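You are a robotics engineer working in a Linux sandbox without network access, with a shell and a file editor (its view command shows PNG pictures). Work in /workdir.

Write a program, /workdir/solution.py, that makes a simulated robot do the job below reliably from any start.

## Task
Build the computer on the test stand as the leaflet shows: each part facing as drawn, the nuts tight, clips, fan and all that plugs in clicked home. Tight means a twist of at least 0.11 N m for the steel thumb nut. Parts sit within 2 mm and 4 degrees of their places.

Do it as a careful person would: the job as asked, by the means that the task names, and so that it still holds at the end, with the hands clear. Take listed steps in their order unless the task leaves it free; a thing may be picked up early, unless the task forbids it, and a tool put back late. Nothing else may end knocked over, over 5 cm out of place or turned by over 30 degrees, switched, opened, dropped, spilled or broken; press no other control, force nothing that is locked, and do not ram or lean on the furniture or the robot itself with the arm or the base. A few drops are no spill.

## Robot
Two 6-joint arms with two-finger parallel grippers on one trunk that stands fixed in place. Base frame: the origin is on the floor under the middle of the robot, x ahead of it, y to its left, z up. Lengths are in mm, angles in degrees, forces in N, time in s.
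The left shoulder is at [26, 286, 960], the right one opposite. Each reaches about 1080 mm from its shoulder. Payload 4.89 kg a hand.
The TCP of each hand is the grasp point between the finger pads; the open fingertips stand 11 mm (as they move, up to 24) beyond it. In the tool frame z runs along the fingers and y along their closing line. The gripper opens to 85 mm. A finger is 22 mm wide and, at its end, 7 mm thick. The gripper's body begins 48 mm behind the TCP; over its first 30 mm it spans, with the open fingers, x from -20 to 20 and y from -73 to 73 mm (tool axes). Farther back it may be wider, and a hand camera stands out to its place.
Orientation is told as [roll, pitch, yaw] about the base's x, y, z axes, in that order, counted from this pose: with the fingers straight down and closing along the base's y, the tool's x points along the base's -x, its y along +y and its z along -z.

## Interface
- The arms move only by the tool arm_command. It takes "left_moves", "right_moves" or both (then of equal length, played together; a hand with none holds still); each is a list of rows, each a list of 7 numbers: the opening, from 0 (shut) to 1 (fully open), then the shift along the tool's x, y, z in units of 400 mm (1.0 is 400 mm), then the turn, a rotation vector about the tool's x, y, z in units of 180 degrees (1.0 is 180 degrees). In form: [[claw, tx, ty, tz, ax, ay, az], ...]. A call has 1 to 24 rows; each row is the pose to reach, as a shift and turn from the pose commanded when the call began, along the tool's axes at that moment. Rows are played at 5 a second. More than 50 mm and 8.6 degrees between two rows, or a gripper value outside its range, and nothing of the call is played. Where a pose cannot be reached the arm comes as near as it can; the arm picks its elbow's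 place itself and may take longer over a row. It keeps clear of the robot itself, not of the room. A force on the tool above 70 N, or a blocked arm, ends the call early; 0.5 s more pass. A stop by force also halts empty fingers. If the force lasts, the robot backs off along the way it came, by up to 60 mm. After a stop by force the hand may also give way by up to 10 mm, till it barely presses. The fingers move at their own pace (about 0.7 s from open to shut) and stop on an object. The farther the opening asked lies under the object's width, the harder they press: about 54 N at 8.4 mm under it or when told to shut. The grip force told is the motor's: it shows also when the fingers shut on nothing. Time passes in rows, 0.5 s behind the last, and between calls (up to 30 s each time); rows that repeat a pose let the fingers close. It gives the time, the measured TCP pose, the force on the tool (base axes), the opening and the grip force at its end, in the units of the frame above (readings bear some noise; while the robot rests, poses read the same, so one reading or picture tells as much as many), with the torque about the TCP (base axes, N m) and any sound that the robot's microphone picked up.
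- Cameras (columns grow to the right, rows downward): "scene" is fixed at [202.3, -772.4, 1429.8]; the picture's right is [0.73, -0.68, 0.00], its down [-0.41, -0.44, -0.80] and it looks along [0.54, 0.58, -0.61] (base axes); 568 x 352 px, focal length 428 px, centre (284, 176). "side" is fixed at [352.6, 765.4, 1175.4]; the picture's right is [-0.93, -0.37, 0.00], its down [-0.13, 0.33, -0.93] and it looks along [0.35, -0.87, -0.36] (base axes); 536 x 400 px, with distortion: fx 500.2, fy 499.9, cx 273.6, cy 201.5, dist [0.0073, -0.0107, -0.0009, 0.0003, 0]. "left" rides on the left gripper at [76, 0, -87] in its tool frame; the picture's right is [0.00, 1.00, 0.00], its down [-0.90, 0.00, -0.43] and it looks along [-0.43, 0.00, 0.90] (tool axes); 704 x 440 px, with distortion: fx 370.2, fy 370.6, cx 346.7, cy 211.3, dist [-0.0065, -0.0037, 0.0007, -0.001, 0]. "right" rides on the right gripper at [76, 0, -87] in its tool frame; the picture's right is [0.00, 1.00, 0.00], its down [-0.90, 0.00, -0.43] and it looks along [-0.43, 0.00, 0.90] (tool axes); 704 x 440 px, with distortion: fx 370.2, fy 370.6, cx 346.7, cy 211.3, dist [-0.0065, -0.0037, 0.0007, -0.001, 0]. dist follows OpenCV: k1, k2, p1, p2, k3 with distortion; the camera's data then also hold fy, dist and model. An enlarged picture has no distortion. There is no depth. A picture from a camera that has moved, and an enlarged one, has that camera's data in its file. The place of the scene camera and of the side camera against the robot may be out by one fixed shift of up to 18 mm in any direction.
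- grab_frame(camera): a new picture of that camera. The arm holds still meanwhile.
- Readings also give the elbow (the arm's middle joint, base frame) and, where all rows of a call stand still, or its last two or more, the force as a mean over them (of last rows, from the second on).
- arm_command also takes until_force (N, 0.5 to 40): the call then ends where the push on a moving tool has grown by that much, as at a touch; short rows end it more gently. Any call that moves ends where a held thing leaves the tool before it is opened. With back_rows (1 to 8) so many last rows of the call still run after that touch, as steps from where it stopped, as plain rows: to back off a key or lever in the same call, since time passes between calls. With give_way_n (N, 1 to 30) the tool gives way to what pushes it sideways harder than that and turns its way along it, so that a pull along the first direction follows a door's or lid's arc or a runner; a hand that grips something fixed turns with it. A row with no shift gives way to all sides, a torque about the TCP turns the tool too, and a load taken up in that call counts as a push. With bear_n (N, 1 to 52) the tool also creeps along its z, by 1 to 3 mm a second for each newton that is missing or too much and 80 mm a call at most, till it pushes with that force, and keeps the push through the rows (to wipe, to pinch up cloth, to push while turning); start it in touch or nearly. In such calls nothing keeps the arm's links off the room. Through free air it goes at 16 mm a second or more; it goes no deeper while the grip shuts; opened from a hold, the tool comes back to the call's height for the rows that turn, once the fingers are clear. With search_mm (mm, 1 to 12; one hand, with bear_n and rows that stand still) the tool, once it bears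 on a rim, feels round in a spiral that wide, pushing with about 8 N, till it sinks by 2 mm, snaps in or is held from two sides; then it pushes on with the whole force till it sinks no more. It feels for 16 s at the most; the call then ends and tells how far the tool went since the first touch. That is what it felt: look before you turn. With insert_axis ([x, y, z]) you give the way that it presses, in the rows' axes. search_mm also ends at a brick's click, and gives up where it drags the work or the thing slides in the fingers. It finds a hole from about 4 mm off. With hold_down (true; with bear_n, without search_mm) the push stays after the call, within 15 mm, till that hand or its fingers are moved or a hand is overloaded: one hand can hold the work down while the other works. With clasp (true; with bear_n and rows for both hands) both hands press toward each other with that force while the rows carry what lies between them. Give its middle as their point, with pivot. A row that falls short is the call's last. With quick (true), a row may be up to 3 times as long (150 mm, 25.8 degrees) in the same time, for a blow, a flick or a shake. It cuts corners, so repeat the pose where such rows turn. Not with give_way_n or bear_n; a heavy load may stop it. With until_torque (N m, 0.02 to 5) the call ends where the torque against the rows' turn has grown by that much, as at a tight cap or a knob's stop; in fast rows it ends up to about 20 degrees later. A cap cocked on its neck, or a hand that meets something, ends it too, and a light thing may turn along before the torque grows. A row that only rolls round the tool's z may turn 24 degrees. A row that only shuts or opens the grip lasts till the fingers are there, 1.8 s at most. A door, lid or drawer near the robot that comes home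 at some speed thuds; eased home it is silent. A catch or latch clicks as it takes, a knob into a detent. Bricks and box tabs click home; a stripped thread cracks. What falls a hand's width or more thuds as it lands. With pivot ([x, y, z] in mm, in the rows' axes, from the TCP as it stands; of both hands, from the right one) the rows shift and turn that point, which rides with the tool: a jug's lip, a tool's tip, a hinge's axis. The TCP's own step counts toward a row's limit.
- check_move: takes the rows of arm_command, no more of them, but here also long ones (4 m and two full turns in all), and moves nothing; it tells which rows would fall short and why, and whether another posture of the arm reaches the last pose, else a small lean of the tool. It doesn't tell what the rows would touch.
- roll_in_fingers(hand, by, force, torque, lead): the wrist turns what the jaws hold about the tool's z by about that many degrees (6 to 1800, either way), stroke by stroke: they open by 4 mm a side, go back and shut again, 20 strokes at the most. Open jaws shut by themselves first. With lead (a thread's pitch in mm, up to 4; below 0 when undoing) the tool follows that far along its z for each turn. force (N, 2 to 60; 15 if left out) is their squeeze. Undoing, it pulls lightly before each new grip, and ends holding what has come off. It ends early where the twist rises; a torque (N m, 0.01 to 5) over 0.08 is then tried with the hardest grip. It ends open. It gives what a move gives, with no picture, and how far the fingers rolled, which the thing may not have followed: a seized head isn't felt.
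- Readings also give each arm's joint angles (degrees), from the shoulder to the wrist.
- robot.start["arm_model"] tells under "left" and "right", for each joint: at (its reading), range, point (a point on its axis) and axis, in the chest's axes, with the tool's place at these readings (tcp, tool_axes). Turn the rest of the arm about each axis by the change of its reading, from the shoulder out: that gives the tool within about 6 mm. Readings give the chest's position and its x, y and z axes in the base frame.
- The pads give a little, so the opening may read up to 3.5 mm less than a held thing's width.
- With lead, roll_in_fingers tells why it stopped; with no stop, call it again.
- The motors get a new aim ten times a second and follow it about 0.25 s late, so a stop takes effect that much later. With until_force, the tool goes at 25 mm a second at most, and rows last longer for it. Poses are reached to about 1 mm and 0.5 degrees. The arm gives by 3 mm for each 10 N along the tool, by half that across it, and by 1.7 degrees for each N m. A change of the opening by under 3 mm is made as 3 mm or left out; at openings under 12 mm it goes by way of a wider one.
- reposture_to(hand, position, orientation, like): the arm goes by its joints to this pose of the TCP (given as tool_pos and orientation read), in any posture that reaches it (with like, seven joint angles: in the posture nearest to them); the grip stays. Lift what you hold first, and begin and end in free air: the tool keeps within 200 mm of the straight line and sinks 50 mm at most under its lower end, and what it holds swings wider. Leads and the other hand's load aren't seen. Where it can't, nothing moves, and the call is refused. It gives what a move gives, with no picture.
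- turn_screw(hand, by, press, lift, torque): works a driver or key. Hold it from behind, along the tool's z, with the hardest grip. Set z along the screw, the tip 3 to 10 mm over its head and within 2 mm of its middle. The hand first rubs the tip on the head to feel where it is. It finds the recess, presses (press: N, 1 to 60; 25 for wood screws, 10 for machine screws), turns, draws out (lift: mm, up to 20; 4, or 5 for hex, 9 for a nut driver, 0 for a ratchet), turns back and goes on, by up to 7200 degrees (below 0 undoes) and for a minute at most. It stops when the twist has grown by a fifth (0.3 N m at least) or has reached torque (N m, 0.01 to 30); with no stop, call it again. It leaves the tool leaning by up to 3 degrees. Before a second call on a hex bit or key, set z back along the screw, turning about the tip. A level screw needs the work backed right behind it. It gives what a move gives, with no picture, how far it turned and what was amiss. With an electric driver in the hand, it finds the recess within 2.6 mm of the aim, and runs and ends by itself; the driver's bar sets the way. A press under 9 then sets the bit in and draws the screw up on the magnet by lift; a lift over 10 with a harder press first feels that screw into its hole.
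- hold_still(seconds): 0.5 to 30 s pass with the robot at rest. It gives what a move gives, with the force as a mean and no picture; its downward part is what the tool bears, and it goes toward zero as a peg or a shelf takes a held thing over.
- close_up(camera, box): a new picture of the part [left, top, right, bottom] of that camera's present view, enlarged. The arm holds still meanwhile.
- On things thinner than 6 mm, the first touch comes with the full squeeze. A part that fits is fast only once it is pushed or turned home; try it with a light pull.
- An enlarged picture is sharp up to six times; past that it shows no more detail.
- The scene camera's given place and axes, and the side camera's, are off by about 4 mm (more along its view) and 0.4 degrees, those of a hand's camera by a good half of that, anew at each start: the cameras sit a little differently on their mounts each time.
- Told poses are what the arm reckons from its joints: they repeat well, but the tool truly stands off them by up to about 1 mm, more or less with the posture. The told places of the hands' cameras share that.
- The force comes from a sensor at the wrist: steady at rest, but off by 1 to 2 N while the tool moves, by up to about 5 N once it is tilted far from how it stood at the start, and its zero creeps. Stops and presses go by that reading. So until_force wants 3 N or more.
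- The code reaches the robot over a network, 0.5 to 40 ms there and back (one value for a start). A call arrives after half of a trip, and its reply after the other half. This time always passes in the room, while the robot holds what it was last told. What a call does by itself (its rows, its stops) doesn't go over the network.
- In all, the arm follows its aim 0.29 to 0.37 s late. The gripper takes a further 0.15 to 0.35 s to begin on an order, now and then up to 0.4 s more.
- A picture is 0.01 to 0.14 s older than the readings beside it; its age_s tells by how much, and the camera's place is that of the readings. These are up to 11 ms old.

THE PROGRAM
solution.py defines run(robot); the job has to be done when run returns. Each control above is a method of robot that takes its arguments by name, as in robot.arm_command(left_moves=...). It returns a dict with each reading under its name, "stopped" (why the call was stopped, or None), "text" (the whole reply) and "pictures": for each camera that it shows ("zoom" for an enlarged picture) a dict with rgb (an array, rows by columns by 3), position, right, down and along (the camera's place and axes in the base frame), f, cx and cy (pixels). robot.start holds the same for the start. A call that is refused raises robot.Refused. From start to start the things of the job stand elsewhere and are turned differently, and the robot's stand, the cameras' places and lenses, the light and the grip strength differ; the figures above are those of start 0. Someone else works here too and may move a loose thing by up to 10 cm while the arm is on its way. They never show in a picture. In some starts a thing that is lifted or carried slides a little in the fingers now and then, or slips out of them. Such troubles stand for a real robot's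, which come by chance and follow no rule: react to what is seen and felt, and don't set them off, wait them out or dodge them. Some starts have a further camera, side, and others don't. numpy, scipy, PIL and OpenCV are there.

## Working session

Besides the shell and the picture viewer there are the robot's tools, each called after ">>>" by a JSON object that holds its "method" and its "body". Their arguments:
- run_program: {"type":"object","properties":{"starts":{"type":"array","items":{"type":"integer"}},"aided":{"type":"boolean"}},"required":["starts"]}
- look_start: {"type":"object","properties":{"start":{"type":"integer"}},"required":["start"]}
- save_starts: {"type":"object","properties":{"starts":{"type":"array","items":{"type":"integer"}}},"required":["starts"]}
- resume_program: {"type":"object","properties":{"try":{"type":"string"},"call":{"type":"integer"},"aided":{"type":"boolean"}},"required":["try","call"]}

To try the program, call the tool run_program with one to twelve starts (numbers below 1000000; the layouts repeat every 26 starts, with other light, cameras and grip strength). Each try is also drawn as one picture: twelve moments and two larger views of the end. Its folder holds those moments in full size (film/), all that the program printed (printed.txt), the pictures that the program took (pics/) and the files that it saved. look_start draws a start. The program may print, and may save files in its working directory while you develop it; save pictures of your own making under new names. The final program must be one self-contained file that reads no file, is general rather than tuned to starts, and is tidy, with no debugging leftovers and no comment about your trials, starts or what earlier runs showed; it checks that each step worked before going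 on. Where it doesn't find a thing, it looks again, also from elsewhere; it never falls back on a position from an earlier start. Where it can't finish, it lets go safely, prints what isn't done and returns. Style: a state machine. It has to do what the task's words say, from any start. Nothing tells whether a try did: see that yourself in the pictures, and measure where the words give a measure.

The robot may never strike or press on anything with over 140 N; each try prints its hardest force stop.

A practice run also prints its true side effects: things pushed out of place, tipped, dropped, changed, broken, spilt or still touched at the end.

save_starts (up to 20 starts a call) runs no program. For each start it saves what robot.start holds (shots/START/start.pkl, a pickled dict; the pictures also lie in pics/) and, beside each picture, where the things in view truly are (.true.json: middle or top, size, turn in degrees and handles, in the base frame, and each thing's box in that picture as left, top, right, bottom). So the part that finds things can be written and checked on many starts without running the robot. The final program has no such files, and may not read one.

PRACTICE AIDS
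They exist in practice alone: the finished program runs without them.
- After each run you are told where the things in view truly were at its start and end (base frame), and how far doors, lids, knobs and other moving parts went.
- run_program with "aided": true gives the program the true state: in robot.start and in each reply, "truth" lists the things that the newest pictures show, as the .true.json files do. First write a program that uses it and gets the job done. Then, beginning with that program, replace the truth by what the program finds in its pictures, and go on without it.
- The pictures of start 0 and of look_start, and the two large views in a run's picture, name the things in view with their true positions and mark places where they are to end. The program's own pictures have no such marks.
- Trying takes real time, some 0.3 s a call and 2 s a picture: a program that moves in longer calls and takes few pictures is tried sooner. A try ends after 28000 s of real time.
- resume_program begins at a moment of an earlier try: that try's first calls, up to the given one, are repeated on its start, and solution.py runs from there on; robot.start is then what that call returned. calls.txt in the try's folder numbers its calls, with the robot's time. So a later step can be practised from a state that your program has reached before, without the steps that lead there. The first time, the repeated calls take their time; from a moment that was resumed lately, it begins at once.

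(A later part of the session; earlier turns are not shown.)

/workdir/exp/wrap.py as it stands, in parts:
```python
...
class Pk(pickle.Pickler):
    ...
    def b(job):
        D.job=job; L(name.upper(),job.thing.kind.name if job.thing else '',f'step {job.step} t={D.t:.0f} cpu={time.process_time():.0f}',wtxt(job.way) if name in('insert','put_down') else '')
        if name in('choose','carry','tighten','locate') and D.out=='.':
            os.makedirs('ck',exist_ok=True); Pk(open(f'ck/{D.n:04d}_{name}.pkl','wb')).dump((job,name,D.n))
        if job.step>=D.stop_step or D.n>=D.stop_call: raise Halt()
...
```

```bash
cd /workdir && ls runs/036_start4/o | sed -n 1,60p | tr '\n' ' '; ls runs/036_start6/o | tr '\n' ' '; cat tools/mont.py; python - <<'E'
import cv2,glob,numpy as np
def get(p): 
    return cv2.imread(sorted(glob.glob(p))[-1])
a=get('runs/036_start4/o/0137*power*'); b=get('runs/036_start4/o/0139*pre*'); c=get('runs/036_start4/o/0151*pre*'); d=get('runs/036_start4/o/0160*power*')
cv2.imwrite('v/a.png',np.vstack([a,np.hstack([b,c]),d]))
a=get('runs/036_start6/o/0181*power*'); b=get('runs/036_start6/o/0183*pre*'); c=get('runs/036_start6/o/0196*pre*')
cv2.imwrite('v/b.png',np.vstack([a,np.hstack([b,c])]))
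E
```

```text
0085_01_loc_power_module.jpg 0089_02_loc_thumb_nut.jpg 0091_03_pre_thumb_nut.jpg 0107_04_loc_thumb_nut.jpg 0109_05_pre_thumb_nut.jpg 0122_06_loc_diagnostic_card.jpg 0124_07_pre_diagnostic_card.jpg 0137_08_loc_power_module.jpg 0139_09_pre_power_module.jpg 0149_10_loc_power_module.jpg 0151_11_pre_power_module.jpg 0160_12_loc_power_module.jpg 0164_13_loc_beeper.jpg 0172_14_loc_beeper.jpg 0177_15_search.jpg 0181_16_loc_beeper.jpg 0184_17_pre_beeper.jpg 0198_18_loc_mainboard.jpg 0200_19_pre_mainboard.jpg 0211_20_held_mainboard.jpg 0218_21_seat_mainboard.jpg 0222_22_search.jpg 0227_23_loc_power_module.jpg 0231_24_loc_power_module.jpg 0235_25_loc_power_module.jpg 0239_26_loc_power_module.jpg 0243_27_loc_power_module.jpg 0247_28_loc_power_module.jpg 0251_29_loc_power_module.jpg 0085_01_loc_thumb_nut.jpg 0087_02_pre_thumb_nut.jpg 0100_03_loc_thumb_nut.jpg 0102_04_pre_thumb_nut.jpg 0116_05_loc_diagnostic_card.jpg 0118_06_pre_diagnostic_card.jpg 0133_07_loc_thumb_nut.jpg 0135_08_pre_thumb_nut.jpg 0151_09_loc_mainboard.jpg 0153_10_pre_mainboard.jpg 0164_11_held_mainboard.jpg 0170_12_seat_mainboard.jpg 0174_13_search.jpg 0181_14_loc_power_module.jpg 0183_15_pre_power_module.jpg 0193_16_loc_power_module.jpg 0196_17_pre_power_module.jpg 0209_18_loc_power_module.jpg 0212_19_pre_power_module.jpg 0223_20_loc_power_module.jpg 0227_21_loc_power_module.jpg 0231_22_loc_power_module.jpg 0235_23_loc_power_module.jpg 0239_24_loc_power_module.jpg import sys,cv2,numpy as np
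def mont(files,out,cols=2,scale=1.0,labels=None):
    ims=[cv2.imread(f) if isinstance(f,str) else f for f in files]
    h=max(i.shape[0] for i in ims); w=max(i.shape[1] for i in ims)
    rows=(len(ims)+cols-1)//cols
    M=np.zeros((rows*h,cols*w,3),np.uint8)
    for k,i in enumerate(ims):
        i=i.copy()
        lab=labels[k] if labels else (files[k] if isinstance(files[k],str) else str(k))
        cv2.putText(i,lab[-40:],(3,14),0,0.5,(0,255,255),1)
        M[k//cols*h:k//cols*h+i.shape[0],k%cols*w:k%cols*w+i.shape[1]]=i
    if scale!=1: M=cv2.resize(M,None,fx=scale,fy=scale,interpolation=cv2.INTER_AREA if scale<1 else cv2.INTER_CUBIC)
    cv2.imwrite(out,M)
if __name__=='__main__':
    mont(sys.argv[4:],sys.argv[1],int(sys.argv[2]),float(sys.argv[3]))
```

View /workdir/v/a.png

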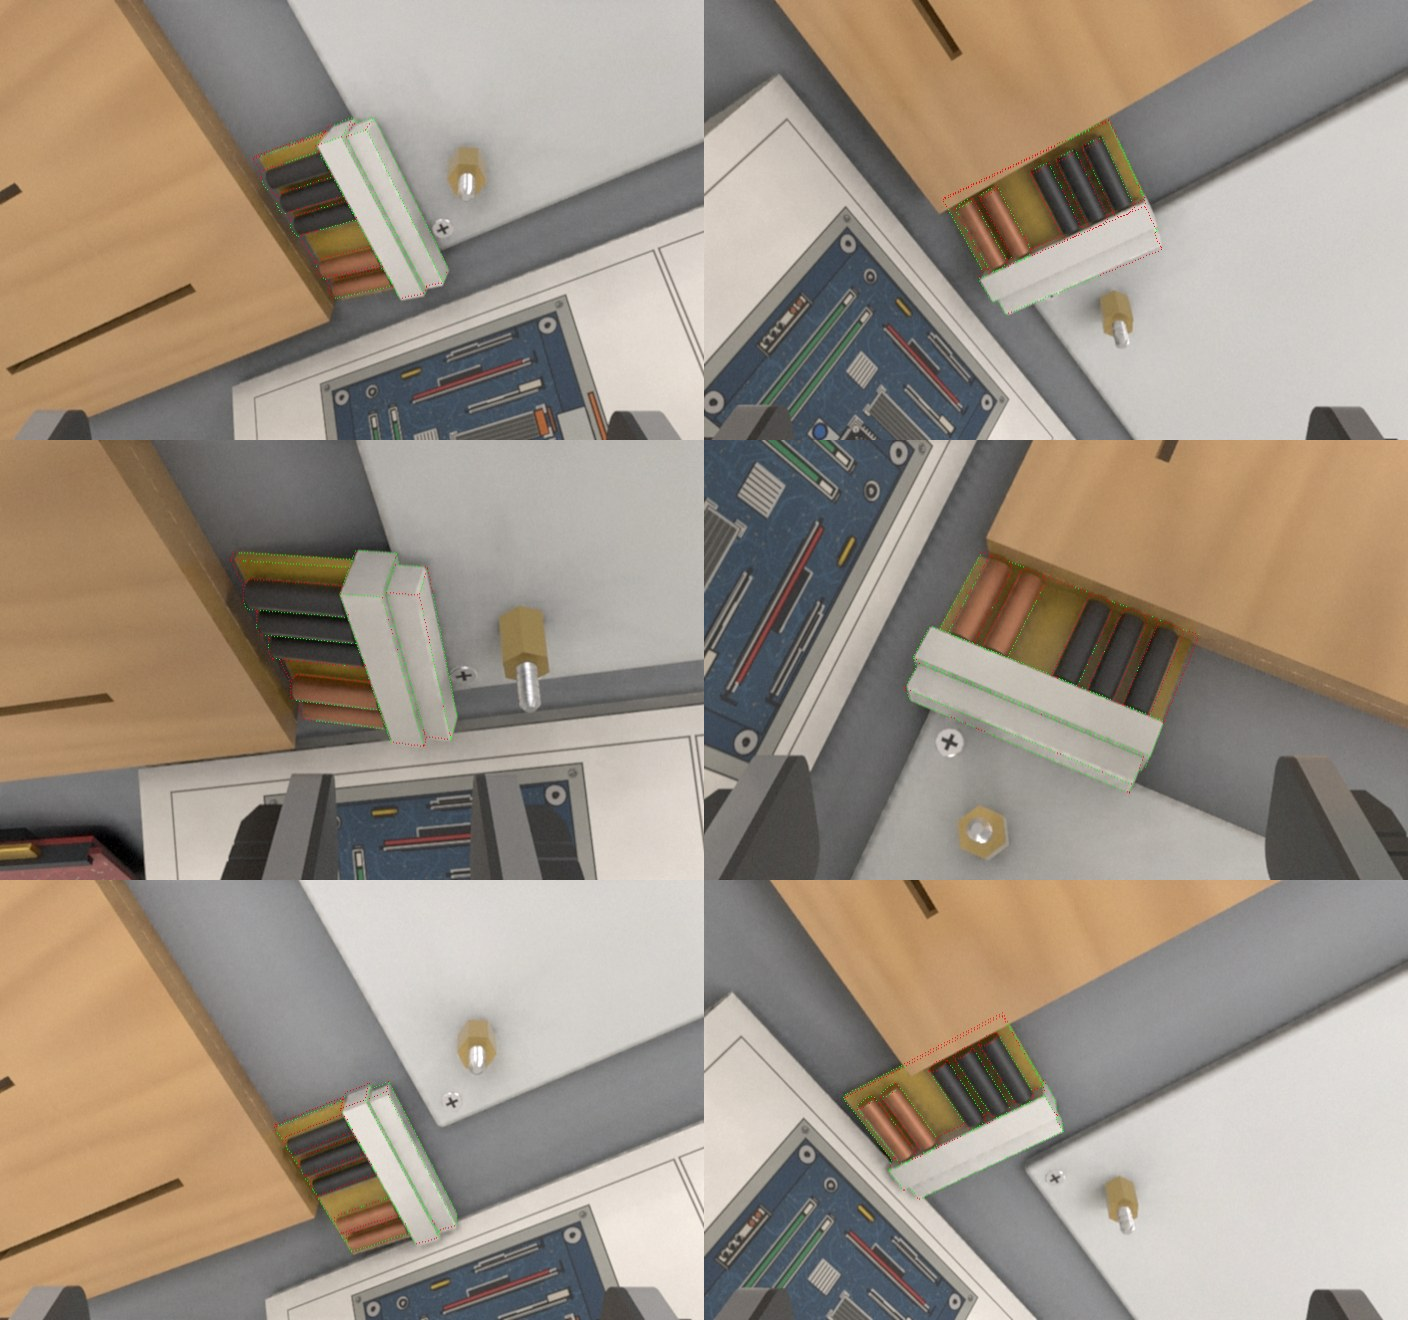

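View /workdir/v/b.png

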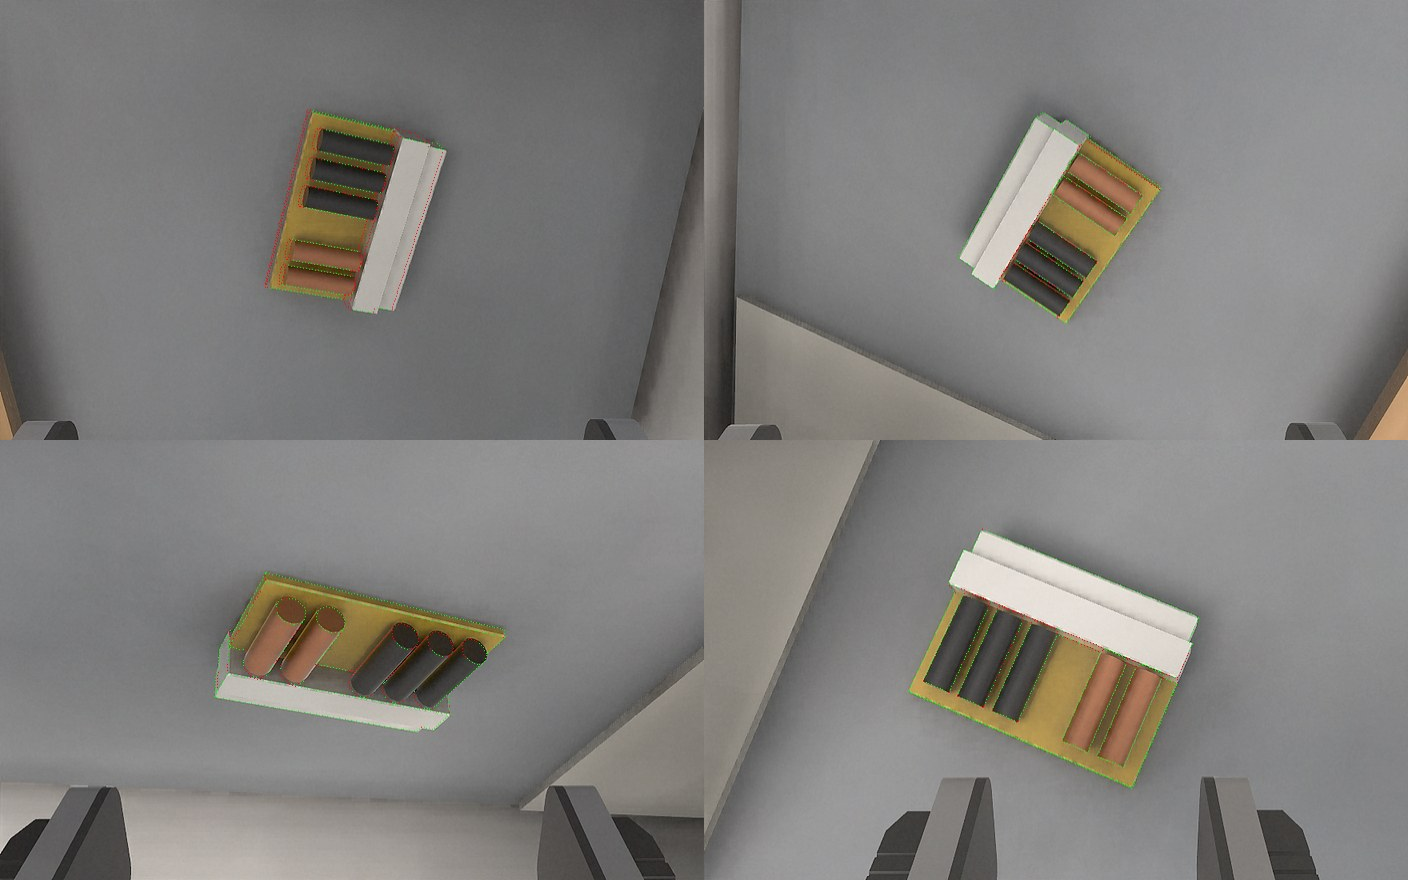

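```bash
cd /workdir && for f in runs/03[0-6]_start*/log.txt; do grep -A7 -E "way_aside [lr][0-9]+/t[0-9]+/w[0-9]+R" $f | grep -E "way_aside|PICK|grips|STOP|PUT_DOWN" | cut -c1-110 | sed "s|^|${f:5:11} |" ; done | head -60; cat src/i_scene.py
```

```text
036_start0/ [134]   way_aside l28/t20/w18R in part [26.7  5.3  9. ][ 89.1   8.8 -76.3] 0.3s
036_start0/ [134] PICK beeper step 1 t=265 cpu=18 
036_start0/ [140]   grips True 11.1 18.0
036_start0/ [141]   grips True 11.1 18.0
036_start12 [206]   way_aside r18/t40/w36R in part [24.3 25.7 15.5][-85.6  -3.7 129.6] 0.5s
036_start12 [206] PICK power module step 1 t=428 cpu=31 
036_start12 [224]   way_aside r14/t20/w36R in part [24.8  2.9 15.5][-84.7  -1.9 109.9] 0.5s
036_start12 [224] PICK power module step 1 t=469 cpu=35 
036_start12 [230]   grips True 35.1 36.0
036_start12 [231]   grips True 35.1 36.0
036_start12 [399]   way_aside l16/t10/w16R in part [27.2  0.8  8.1][-179.5   82.4    2. ] 1.6s
036_start12 [399] PICK thumb nut step 2 t=902 cpu=47 
036_start12 [406]   grips False 0.0 16.0
036_start4/ [137]   way_aside r20/t30/w18R in part [25.7  0.9  1.8][-75.9   0.9 124.1] 1.3s
036_start4/ [137] PICK power module step 0 t=283 cpu=23 
036_start4/ [143] STOP stopped in row 1 (right hand): the held thing left the tool; the commanded pose is now the measured
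036_start4/ [149]   way_aside r23/t40/w58R in part [14.1  5.9 -0.2][ 31.2 -37.6 -20. ] 0.7s
036_start4/ [149] PICK power module step 0 t=308 cpu=25 
036_start4/ [154] STOP stopped in row 1 (right hand): the held thing left the tool; the commanded pose is now the measured
036_start6/ [181]   way_aside r23/t40/w56R in part [21.9 -3.1 17.3][ 141.5  -49.5 -151.1] 0.4s
036_start6/ [181] PICK power module step 1 t=358 cpu=21 
036_start6/ [186] STOP stopped in row 4 (right hand): the held thing left the tool; the commanded pose is now the measured
036_start6/ [193]   way_aside r25/t40/w18R in part [ 27.  -19.9  36.7][-141.6   49.4   28.5] 0.4s
036_start6/ [193] PICK power module step 1 t=387 cpu=22 
036_start6/ [200]   grips False 0.0 18.0
036_start6/ [209]   way_aside r30/t40/w18R in part [ 27.1 -19.7  36.8][-141.6   49.3   28.7] 0.4s
036_start6/ [209] PICK power module step 1 t=426 cpu=24 
036_start6/ [215]   grips False 0.0 18.0
036_start9/ [232]   way_aside l21/t40/w38R in part [ 24.1 -14.4  14.1][  80.     2.  -130.3] 0.5s
036_start9/ [232] PICK power module step 2 t=490 cpu=27 
036_start9/ [238]   grips True 36.0 38.0
036_start9/ [239]   grips True 36.0 38.0


# ----------------------------------------------------------------------------
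# The scene: what is where.
# ----------------------------------------------------------------------------

# Boxes in the stand's frame: the benches, the wall, the leaflet's prop, and the neighbours' work on either side.
KEEP_OUT = [((-2000, 2000), (-262, 600), (-740, 0)), ((-2000, 2000), (322, 600), (0, 1200)),
            ((-215, 205), (160, 330), (0, 55)), ((-215, 205), (215, 330), (0, 150)),
            ((-1200, -535), (-230, 330), (0, 55)), ((-1200, -600), (120, 330), (0, 280)),
            ((-1250, -690), (-190, 330), (0, 420)), ((575, 1200), (-330, 100), (0, 45))]
BENCH_AREA = ((-530, 580), (-275, 300))
FREE_BENCH = ((-452, 462), (-240, 280), (0, 0))
SPOT_YAWS = 12
USUAL_BENCH_HEIGHT = 740.0
SURE, LIKELY, POSSIBLE = 0.42, 0.28, 0.2


class Thing:
    """A thing that was found; seat is its place once it is fitted, and stuck tells that no hand got at it."""

    def __init__(self, kind, placed, score=1.0):
        self.kind, self.pose, self.score = kind, placed, score
        self.seat, self.held, self.exact, self.stuck = None, False, False, False
        self.failed_grasps = []

    @property
    def centre(self):
        return apply(self.pose, self.kind.shape.centre)

    @property
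    def body(self):
        return self.kind.shape, self.pose

    @property
    def loose(self):
        return bool(self.kind.grips) and self.seat is None and not self.held

    @property
    def movable(self):
        return self.loose and not self.stuck

    def boxes(self):
        return Boxes.at(self.kind.shape.hull, self.pose)


class Scene:
    """All that is known to be on the bench or in a hand, and the places at which a sighting proved false."""

    def __init__(self, stand):
        self.stand, self.leaflet = Thing(STAND, stand), Thing(LEAFLET, stand @ LEAFLET_BY_STAND)
        self.things = [self.stand, self.leaflet]
        self.false_sightings = []

    @property
    def level(self):
        return self.stand.pose[2, 3]

    def local(self, points):
        return apply(inverse(self.stand.pose), points)

    def of_kind(self, kind):
        return [thing for thing in self.things if thing.kind is kind]

    def missing(self, kind, score=0.0):
        """How many of a kind are not known with at least that score."""
        return kind.count - sum(thing.score >= score for thing in self.of_kind(kind))

    def near(self, point, gap, but=None):
        """The things, not in a hand, that may come within a gap of a point."""
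        return [thing for thing in self.things
                if thing is not but and not thing.held and length(thing.centre - point) < gap + thing.kind.shape.radius]

    def obstacles(self, but=()):
        return Boxes.joined([Boxes.at(KEEP_OUT, self.stand.pose)] + [t.boxes() for t in self.things if t not in but and not t.held])

    def occluders(self, kind, placed, but=None):
        return [thing.body for thing in self.near(apply(placed, kind.shape.centre), kind.shape.radius + 15, but)]

    def plausible(self, kind, placed, but=None):
        """Whether a pose is on the bench or on something, and sunk neither into it nor into another thing."""
        centre = apply(placed, kind.shape.centre)
        x, y, _ = self.local(centre)
        lowest = apply(placed, kind.shape.vertices)[:, 2].min() - self.level
        if not (BENCH_AREA[0][0] < x < BENCH_AREA[0][1] and BENCH_AREA[1][0] < y < BENCH_AREA[1][1] and -5 < lowest < 85):
            return False
        near = self.near(centre, kind.shape.radius + 10, but)
        boxes = Boxes.at(kind.shape.hull, placed, 0)
        if lowest > 23 and all(thing is self.leaflet or boxes.gaps(thing.boxes(), 9)[0] >= 9 for thing in near):
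            return False
        on_leaflet = apply(inverse(self.leaflet.pose), centre)
        if abs(on_leaflet[0]) < 205 and on_leaflet[2] < 1:
            return False
        points = apply(placed, kind.shape.inside[::1 + len(kind.shape.inside) // 150]) + 2.5 * EZ * bool(kind.grips)
        rivals = [thing for thing in near if kind in FIXTURES or thing.kind not in FIXTURES + [PEDESTAL]]
        return all(thing.kind.shape.holds(apply(inverse(thing.pose), points)).mean() < 0.15 for thing in rivals)

    def loose_in(self, boxes, but=None):
        """The loose things that reach into boxes, the highest first."""
        return sorted((thing for thing in self.things if thing.movable and thing is not but and thing.boxes().gaps(boxes, 1)[0] < 0),
                      key=lambda thing: -thing.centre[2])

    def lying_on(self, thing):
        """The loose thing that would be lifted along with this one, if any."""
        def overlap(lifted, still):
            return -Boxes.at(lifted.kind.shape.hull, shifted(lifted.pose, EZ * vec(4, 9, 16)[:, None]), 0).gaps(still.boxes(), 1)[0]

        near = [other for other in self.near(thing.centre, thing.kind.shape.radius, thing) if other.movable]
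        return next((other for other in near if overlap(thing, other) > max(1.5, overlap(other, thing) + 0.5)), None)

    def free_spots(self, thing, up, shoulders):
        """Poses, in rounds of SPOT_YAWS, in which a thing can lie with a direction of its own up, and their costs."""
        attitude = thing.kind.shape.resting(up)
        places, costs = self._places_on_rest(thing) if thing.kind is BOARD else self._free_places(thing, attitude)
        costs += sum(np.maximum(length((places - shoulder)[:, :2]) - 860, 0) / 12 for shoulder in shoulders)
        best = []
        for k in np.argsort(costs)[:np.isfinite(costs).sum()]:
            if len(best) < 50 and np.sum(length(places[best] - places[k]) < 70) < (50 if thing.kind is BOARD else 8):
                best.append(k)
        spots = pose(places[best, None], self.stand.pose[:3, :3] @ yaws(SPOT_YAWS)) @ attitude
        spots, costs = spots.reshape(-1, 4, 4), np.repeat(costs[best], SPOT_YAWS)
        if thing.kind is BOARD:
            around = [Boxes.at(KEEP_OUT[1:], self.stand.pose)] + [t.boxes() for t in self.things if t.kind not in (BOARD, REST)]
            gaps = Boxes.at(BOARD.shape.hull[:2], spots).gaps(Boxes.joined(around), 6)
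            costs += np.where(gaps > 1, 6 / np.maximum(gaps, 1), np.inf)
        return spots, costs

    def _places_on_rest(self, board):
        """Points on the board's rest, which is under where the board has lain unless it was seen, and their costs."""
        middle = next((rest.centre for rest in self.of_kind(REST)), board.centre)
        shifts = np.array([(x, y, 0) for x in range(-45, 46, 15) for y in range(-45, 46, 15)])
        return middle * (1, 1, 0) + (self.level + REST.shape.high[2]) * EZ + shifts, length(shifts) / 25

    def _free_places(self, thing, attitude):
        """Points on the bench, the rack and the block, and their costs by the room that they leave round a thing."""
        radius = length(apply(attitude, thing.kind.shape.vertices)[:, :2]).max()
        places, rooms = [], []
        for ground in [None] + [holder for holder in self.things if holder.kind in (RACK, BLOCK)]:
            xs, ys, (_, top) = ground.kind.shape.spans[0] if ground else FREE_BENCH
            axes = [np.linspace(low + 0.8 * radius + 6, high - 0.8 * radius - 6, int((high - low) / 15)) for low, high in (xs, ys)]
            grid = apply((ground or self.stand).pose, list(itertools.product(*axes, [top])))
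            around = [Boxes.at(KEEP_OUT[1:], self.stand.pose)] + [t.boxes() for t in self.things if t not in (thing, ground)]
            if ground and radius < 20:
                around.append(Boxes.at(ground.kind.shape.spans[1:], ground.pose))
            if not ground or 1.6 * radius + 12 < min(np.ptp(xs), np.ptp(ys)):
                places.append(grid)
                rooms.append(Boxes.at([((0, 0), (0, 0), (-top, 60))], pose(grid)).gaps(Boxes.joined(around), radius + 32) - radius)
        places, rooms = np.concatenate(places), np.concatenate(rooms)
        costs = 80 / np.maximum(rooms, 1) + length(places - self.stand.pose[:3, 3]) / 200 + 20 * (length((places - thing.centre)[:, :2]) < 50)
        return places, np.where(rooms > 3, costs, np.inf)

    def meeting_places(self):
        """Points at which two hands may meet, and their costs: low over the bench is best."""
        places = np.array(list(itertools.product((-400, -290, -190, 0, 190, 290, 400), (-330, -195, -70), (75, 125, 190))))
        return apply(self.stand.pose, places), places[:, 2] / 80 + 4 * (places[:, 1] < BENCH_AREA[1][0]) + (places[:, 0] == 0)

    def covered(self, point, view):
        """Whether a view shows a known part at a point."""
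        parts = [thing.body for thing in self.near(point, 10) if thing.kind.grips]
        return trace(parts, view, view.project(point)[0][None])[1][0] >= 0

    def discover(self, sights, kinds, all_ups=False):
        """Look in the sights for the things of these kinds that are not known for sure."""
        views = [view for view, _, _ in sights]
        for kind, matches in candidates([kind for kind in kinds if self.missing(kind, SURE) > 0], sights, all_ups).items():
            wanted, apart = self.missing(kind, SURE), max(0.3 * kind.shape.radius, 9)
            known = [thing.centre for thing in self.of_kind(kind) if thing.score >= SURE and not thing.held]
            known += [place for false_kind, place in self.false_sightings if false_kind is kind]
            found, tried = [thing for thing in self.of_kind(kind) if thing.score < SURE], []
            self.things = [thing for thing in self.things if thing not in found]
            matches.sort(key=lambda match: -match[0] * (0.4 if self.covered(match[1][:3, 3], match[2]) else 1))
            for _, start, view in matches:
                centre = apply(start, kind.shape.centre)
                sure = [thing.centre for thing in found if thing.score >= SURE]
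                if len(sure) >= wanted or len(tried) >= 3 * wanted + 6:
                    break
                if any(length((centre - place)[:2]) < apart for place in known + sure):
                    continue
                if any(shift < 4 and turn < 15 for shift, turn in (distance(start, other) for other in tried)):
                    continue
                tried.append(start)
                chosen = [view] + best_views([v for v in views if v is not view], centre, 2 + 2 * (kind.cell > 2))
                score, placed = refine(kind, start, chosen, self.occluders(kind, start), 2.5 * kind.cell + 2)
                score *= 0.6 if kind.cell == 1 and self.covered(centre, view) else 1
                if score > POSSIBLE and self.plausible(kind, placed):
                    found.append(Thing(kind, placed, score))
            for thing in sorted(found, key=lambda thing: -thing.score):
                if self.missing(kind) > 0 and self.plausible(kind, thing.pose):
                    self.things.append(thing)

    def relocate(self, thing, views):
        """Fit a loose thing exactly to close views.  Tells whether it is there."""
        kind, others = thing.kind, self.occluders(thing.kind, thing.pose, thing)

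        def fitted(start, reach, thorough):
            score, placed = refine(kind, start, views, others, reach, thorough)
            return score * self.plausible(kind, placed, thing), placed

        best = fitted(thing.pose, 7, True)
        if best[0] < 0.55:
            ground = thing.centre * (1, 1, 0) + EZ * max(apply(thing.pose, kind.shape.vertices)[:, 2].min(), self.level)
            matches = candidates([kind], [(view, ground, 12 + 0.5 * kind.shape.radius) for view in views], True)[kind]
            starts = [start for _, start, _ in matches[:4]] + [shifted(thing.pose, rise * EZ) for rise in (7, -7)]
            starts += [spun(kind, best[1], rot(axis, lean)) for axis in (EX, EY, EZ) for lean in (18, -18) if abs(best[1][2, :3] @ axis) < 0.8]
            tries = [fitted(start, 2.5 * kind.cell + 2, False) for start in starts]
            for _, start in sorted(tries, key=lambda result: -result[0])[:2]:
                best = max(best, fitted(start, 2, True), key=lambda result: result[0])
        if best[0] < (POSSIBLE if thing.score >= SURE else LIKELY):
            return False
        thing.score, thing.exact = max(best[0], SURE), True
        thing.pose = clip_way_round(best[1], views) if kind is CLIP else best[1]
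        return True

    def unstick(self):
        """Something has been taken away, so each thing deserves a new try."""
        for thing in self.things:
            thing.stuck = False

    def nearest_loose(self, thing):
        """The loose thing that lies nearest to a thing, if it is within a hand's width."""
        gaps = {other: other.boxes().gaps(thing.boxes(), 40)[0] for other in self.things if other.movable and other is not thing}
        return min((other for other in gaps if gaps[other] < 40), key=gaps.get, default=None)

    def find_pedestal(self, sights):
        """The processor's pedestal is under it if that lies high with nothing else to bear it; else it shows."""
        for processor in self.of_kind(PROCESSOR):
            under = pose(processor.centre * (1, 1, 0) + self.level * EZ, rot(EZ, heading(processor.pose[:3, 0])))
            if processor.pose[2, 3] > self.level + 8 and self.plausible(PEDESTAL, under, processor):
                self.things.append(Thing(PEDESTAL, under))
        self.discover(sights, [PEDESTAL])

    def fit_leaflet(self, views):
        start = self.stand.pose @ LEAFLET_BY_STAND
        prior = start, stiffness((15, 5, 0.3), (0.3, 0.2, 2), self.stand.pose)
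        self.leaflet.pose = fit_shape(LEAFLET.shape, start, views, 16, prior, budget=100, finest=2).pose


def find_stand(views):
    """The stand's pose in pictures from high above, or None."""
    sights = [(view, view.on_level(view.centre, USUAL_BENCH_HEIGHT), 420) for view in views]
    results = []
    for _, start, view in candidates([STAND], sights)[STAND][:5]:
        chosen = [view] + best_views([v for v in views if v is not view], start[:3, 3], 2)
        placed = fit_shape(STAND.shape, start, chosen, 16, (start, stiffness(30, (0.3, 0.3, 10))), budget=200, finest=3).pose
        results.append((judge(STAND, placed, chosen, ()), placed))
    score, placed = max(results, key=lambda result: result[0], default=(0, None))
    return placed if score > POSSIBLE else None


def bench_gain(views, stand=None):
    """The gains that make the commonest greyish colour, round the stand if that is known, the bench's grey."""
    places = [(x, y, 0) for x in range(-400, 400, 12) for y in range(-240, 110, 12) if x < -135 or y < -125]
    colours = []
    for view in views:
        pixels = np.mgrid[:view.width:9, :view.height:9].reshape(2, -1).T if stand is None else view.project(apply(stand, places))[0]
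        pixels = pixels[view.holds(pixels) & ~view.behind_fingers(pixels)].astype(int)
        colours.append(cv2.blur(view.rgb, (5, 5))[pixels[:, 1], pixels[:, 0]])
    colours = np.concatenate(colours).astype(float)
    colours = colours[::1 + len(colours) // 800]
    features = colour_features(colours) * (0.4, 1, 1)
    alike = length(features[:, None] - features) < 0.05
    greyish = length(features[:, 1:]) < 0.3
    return np.float32(BENCH / np.median(colours[alike[(alike.sum(1) * greyish).argmax()]], axis=0))
```

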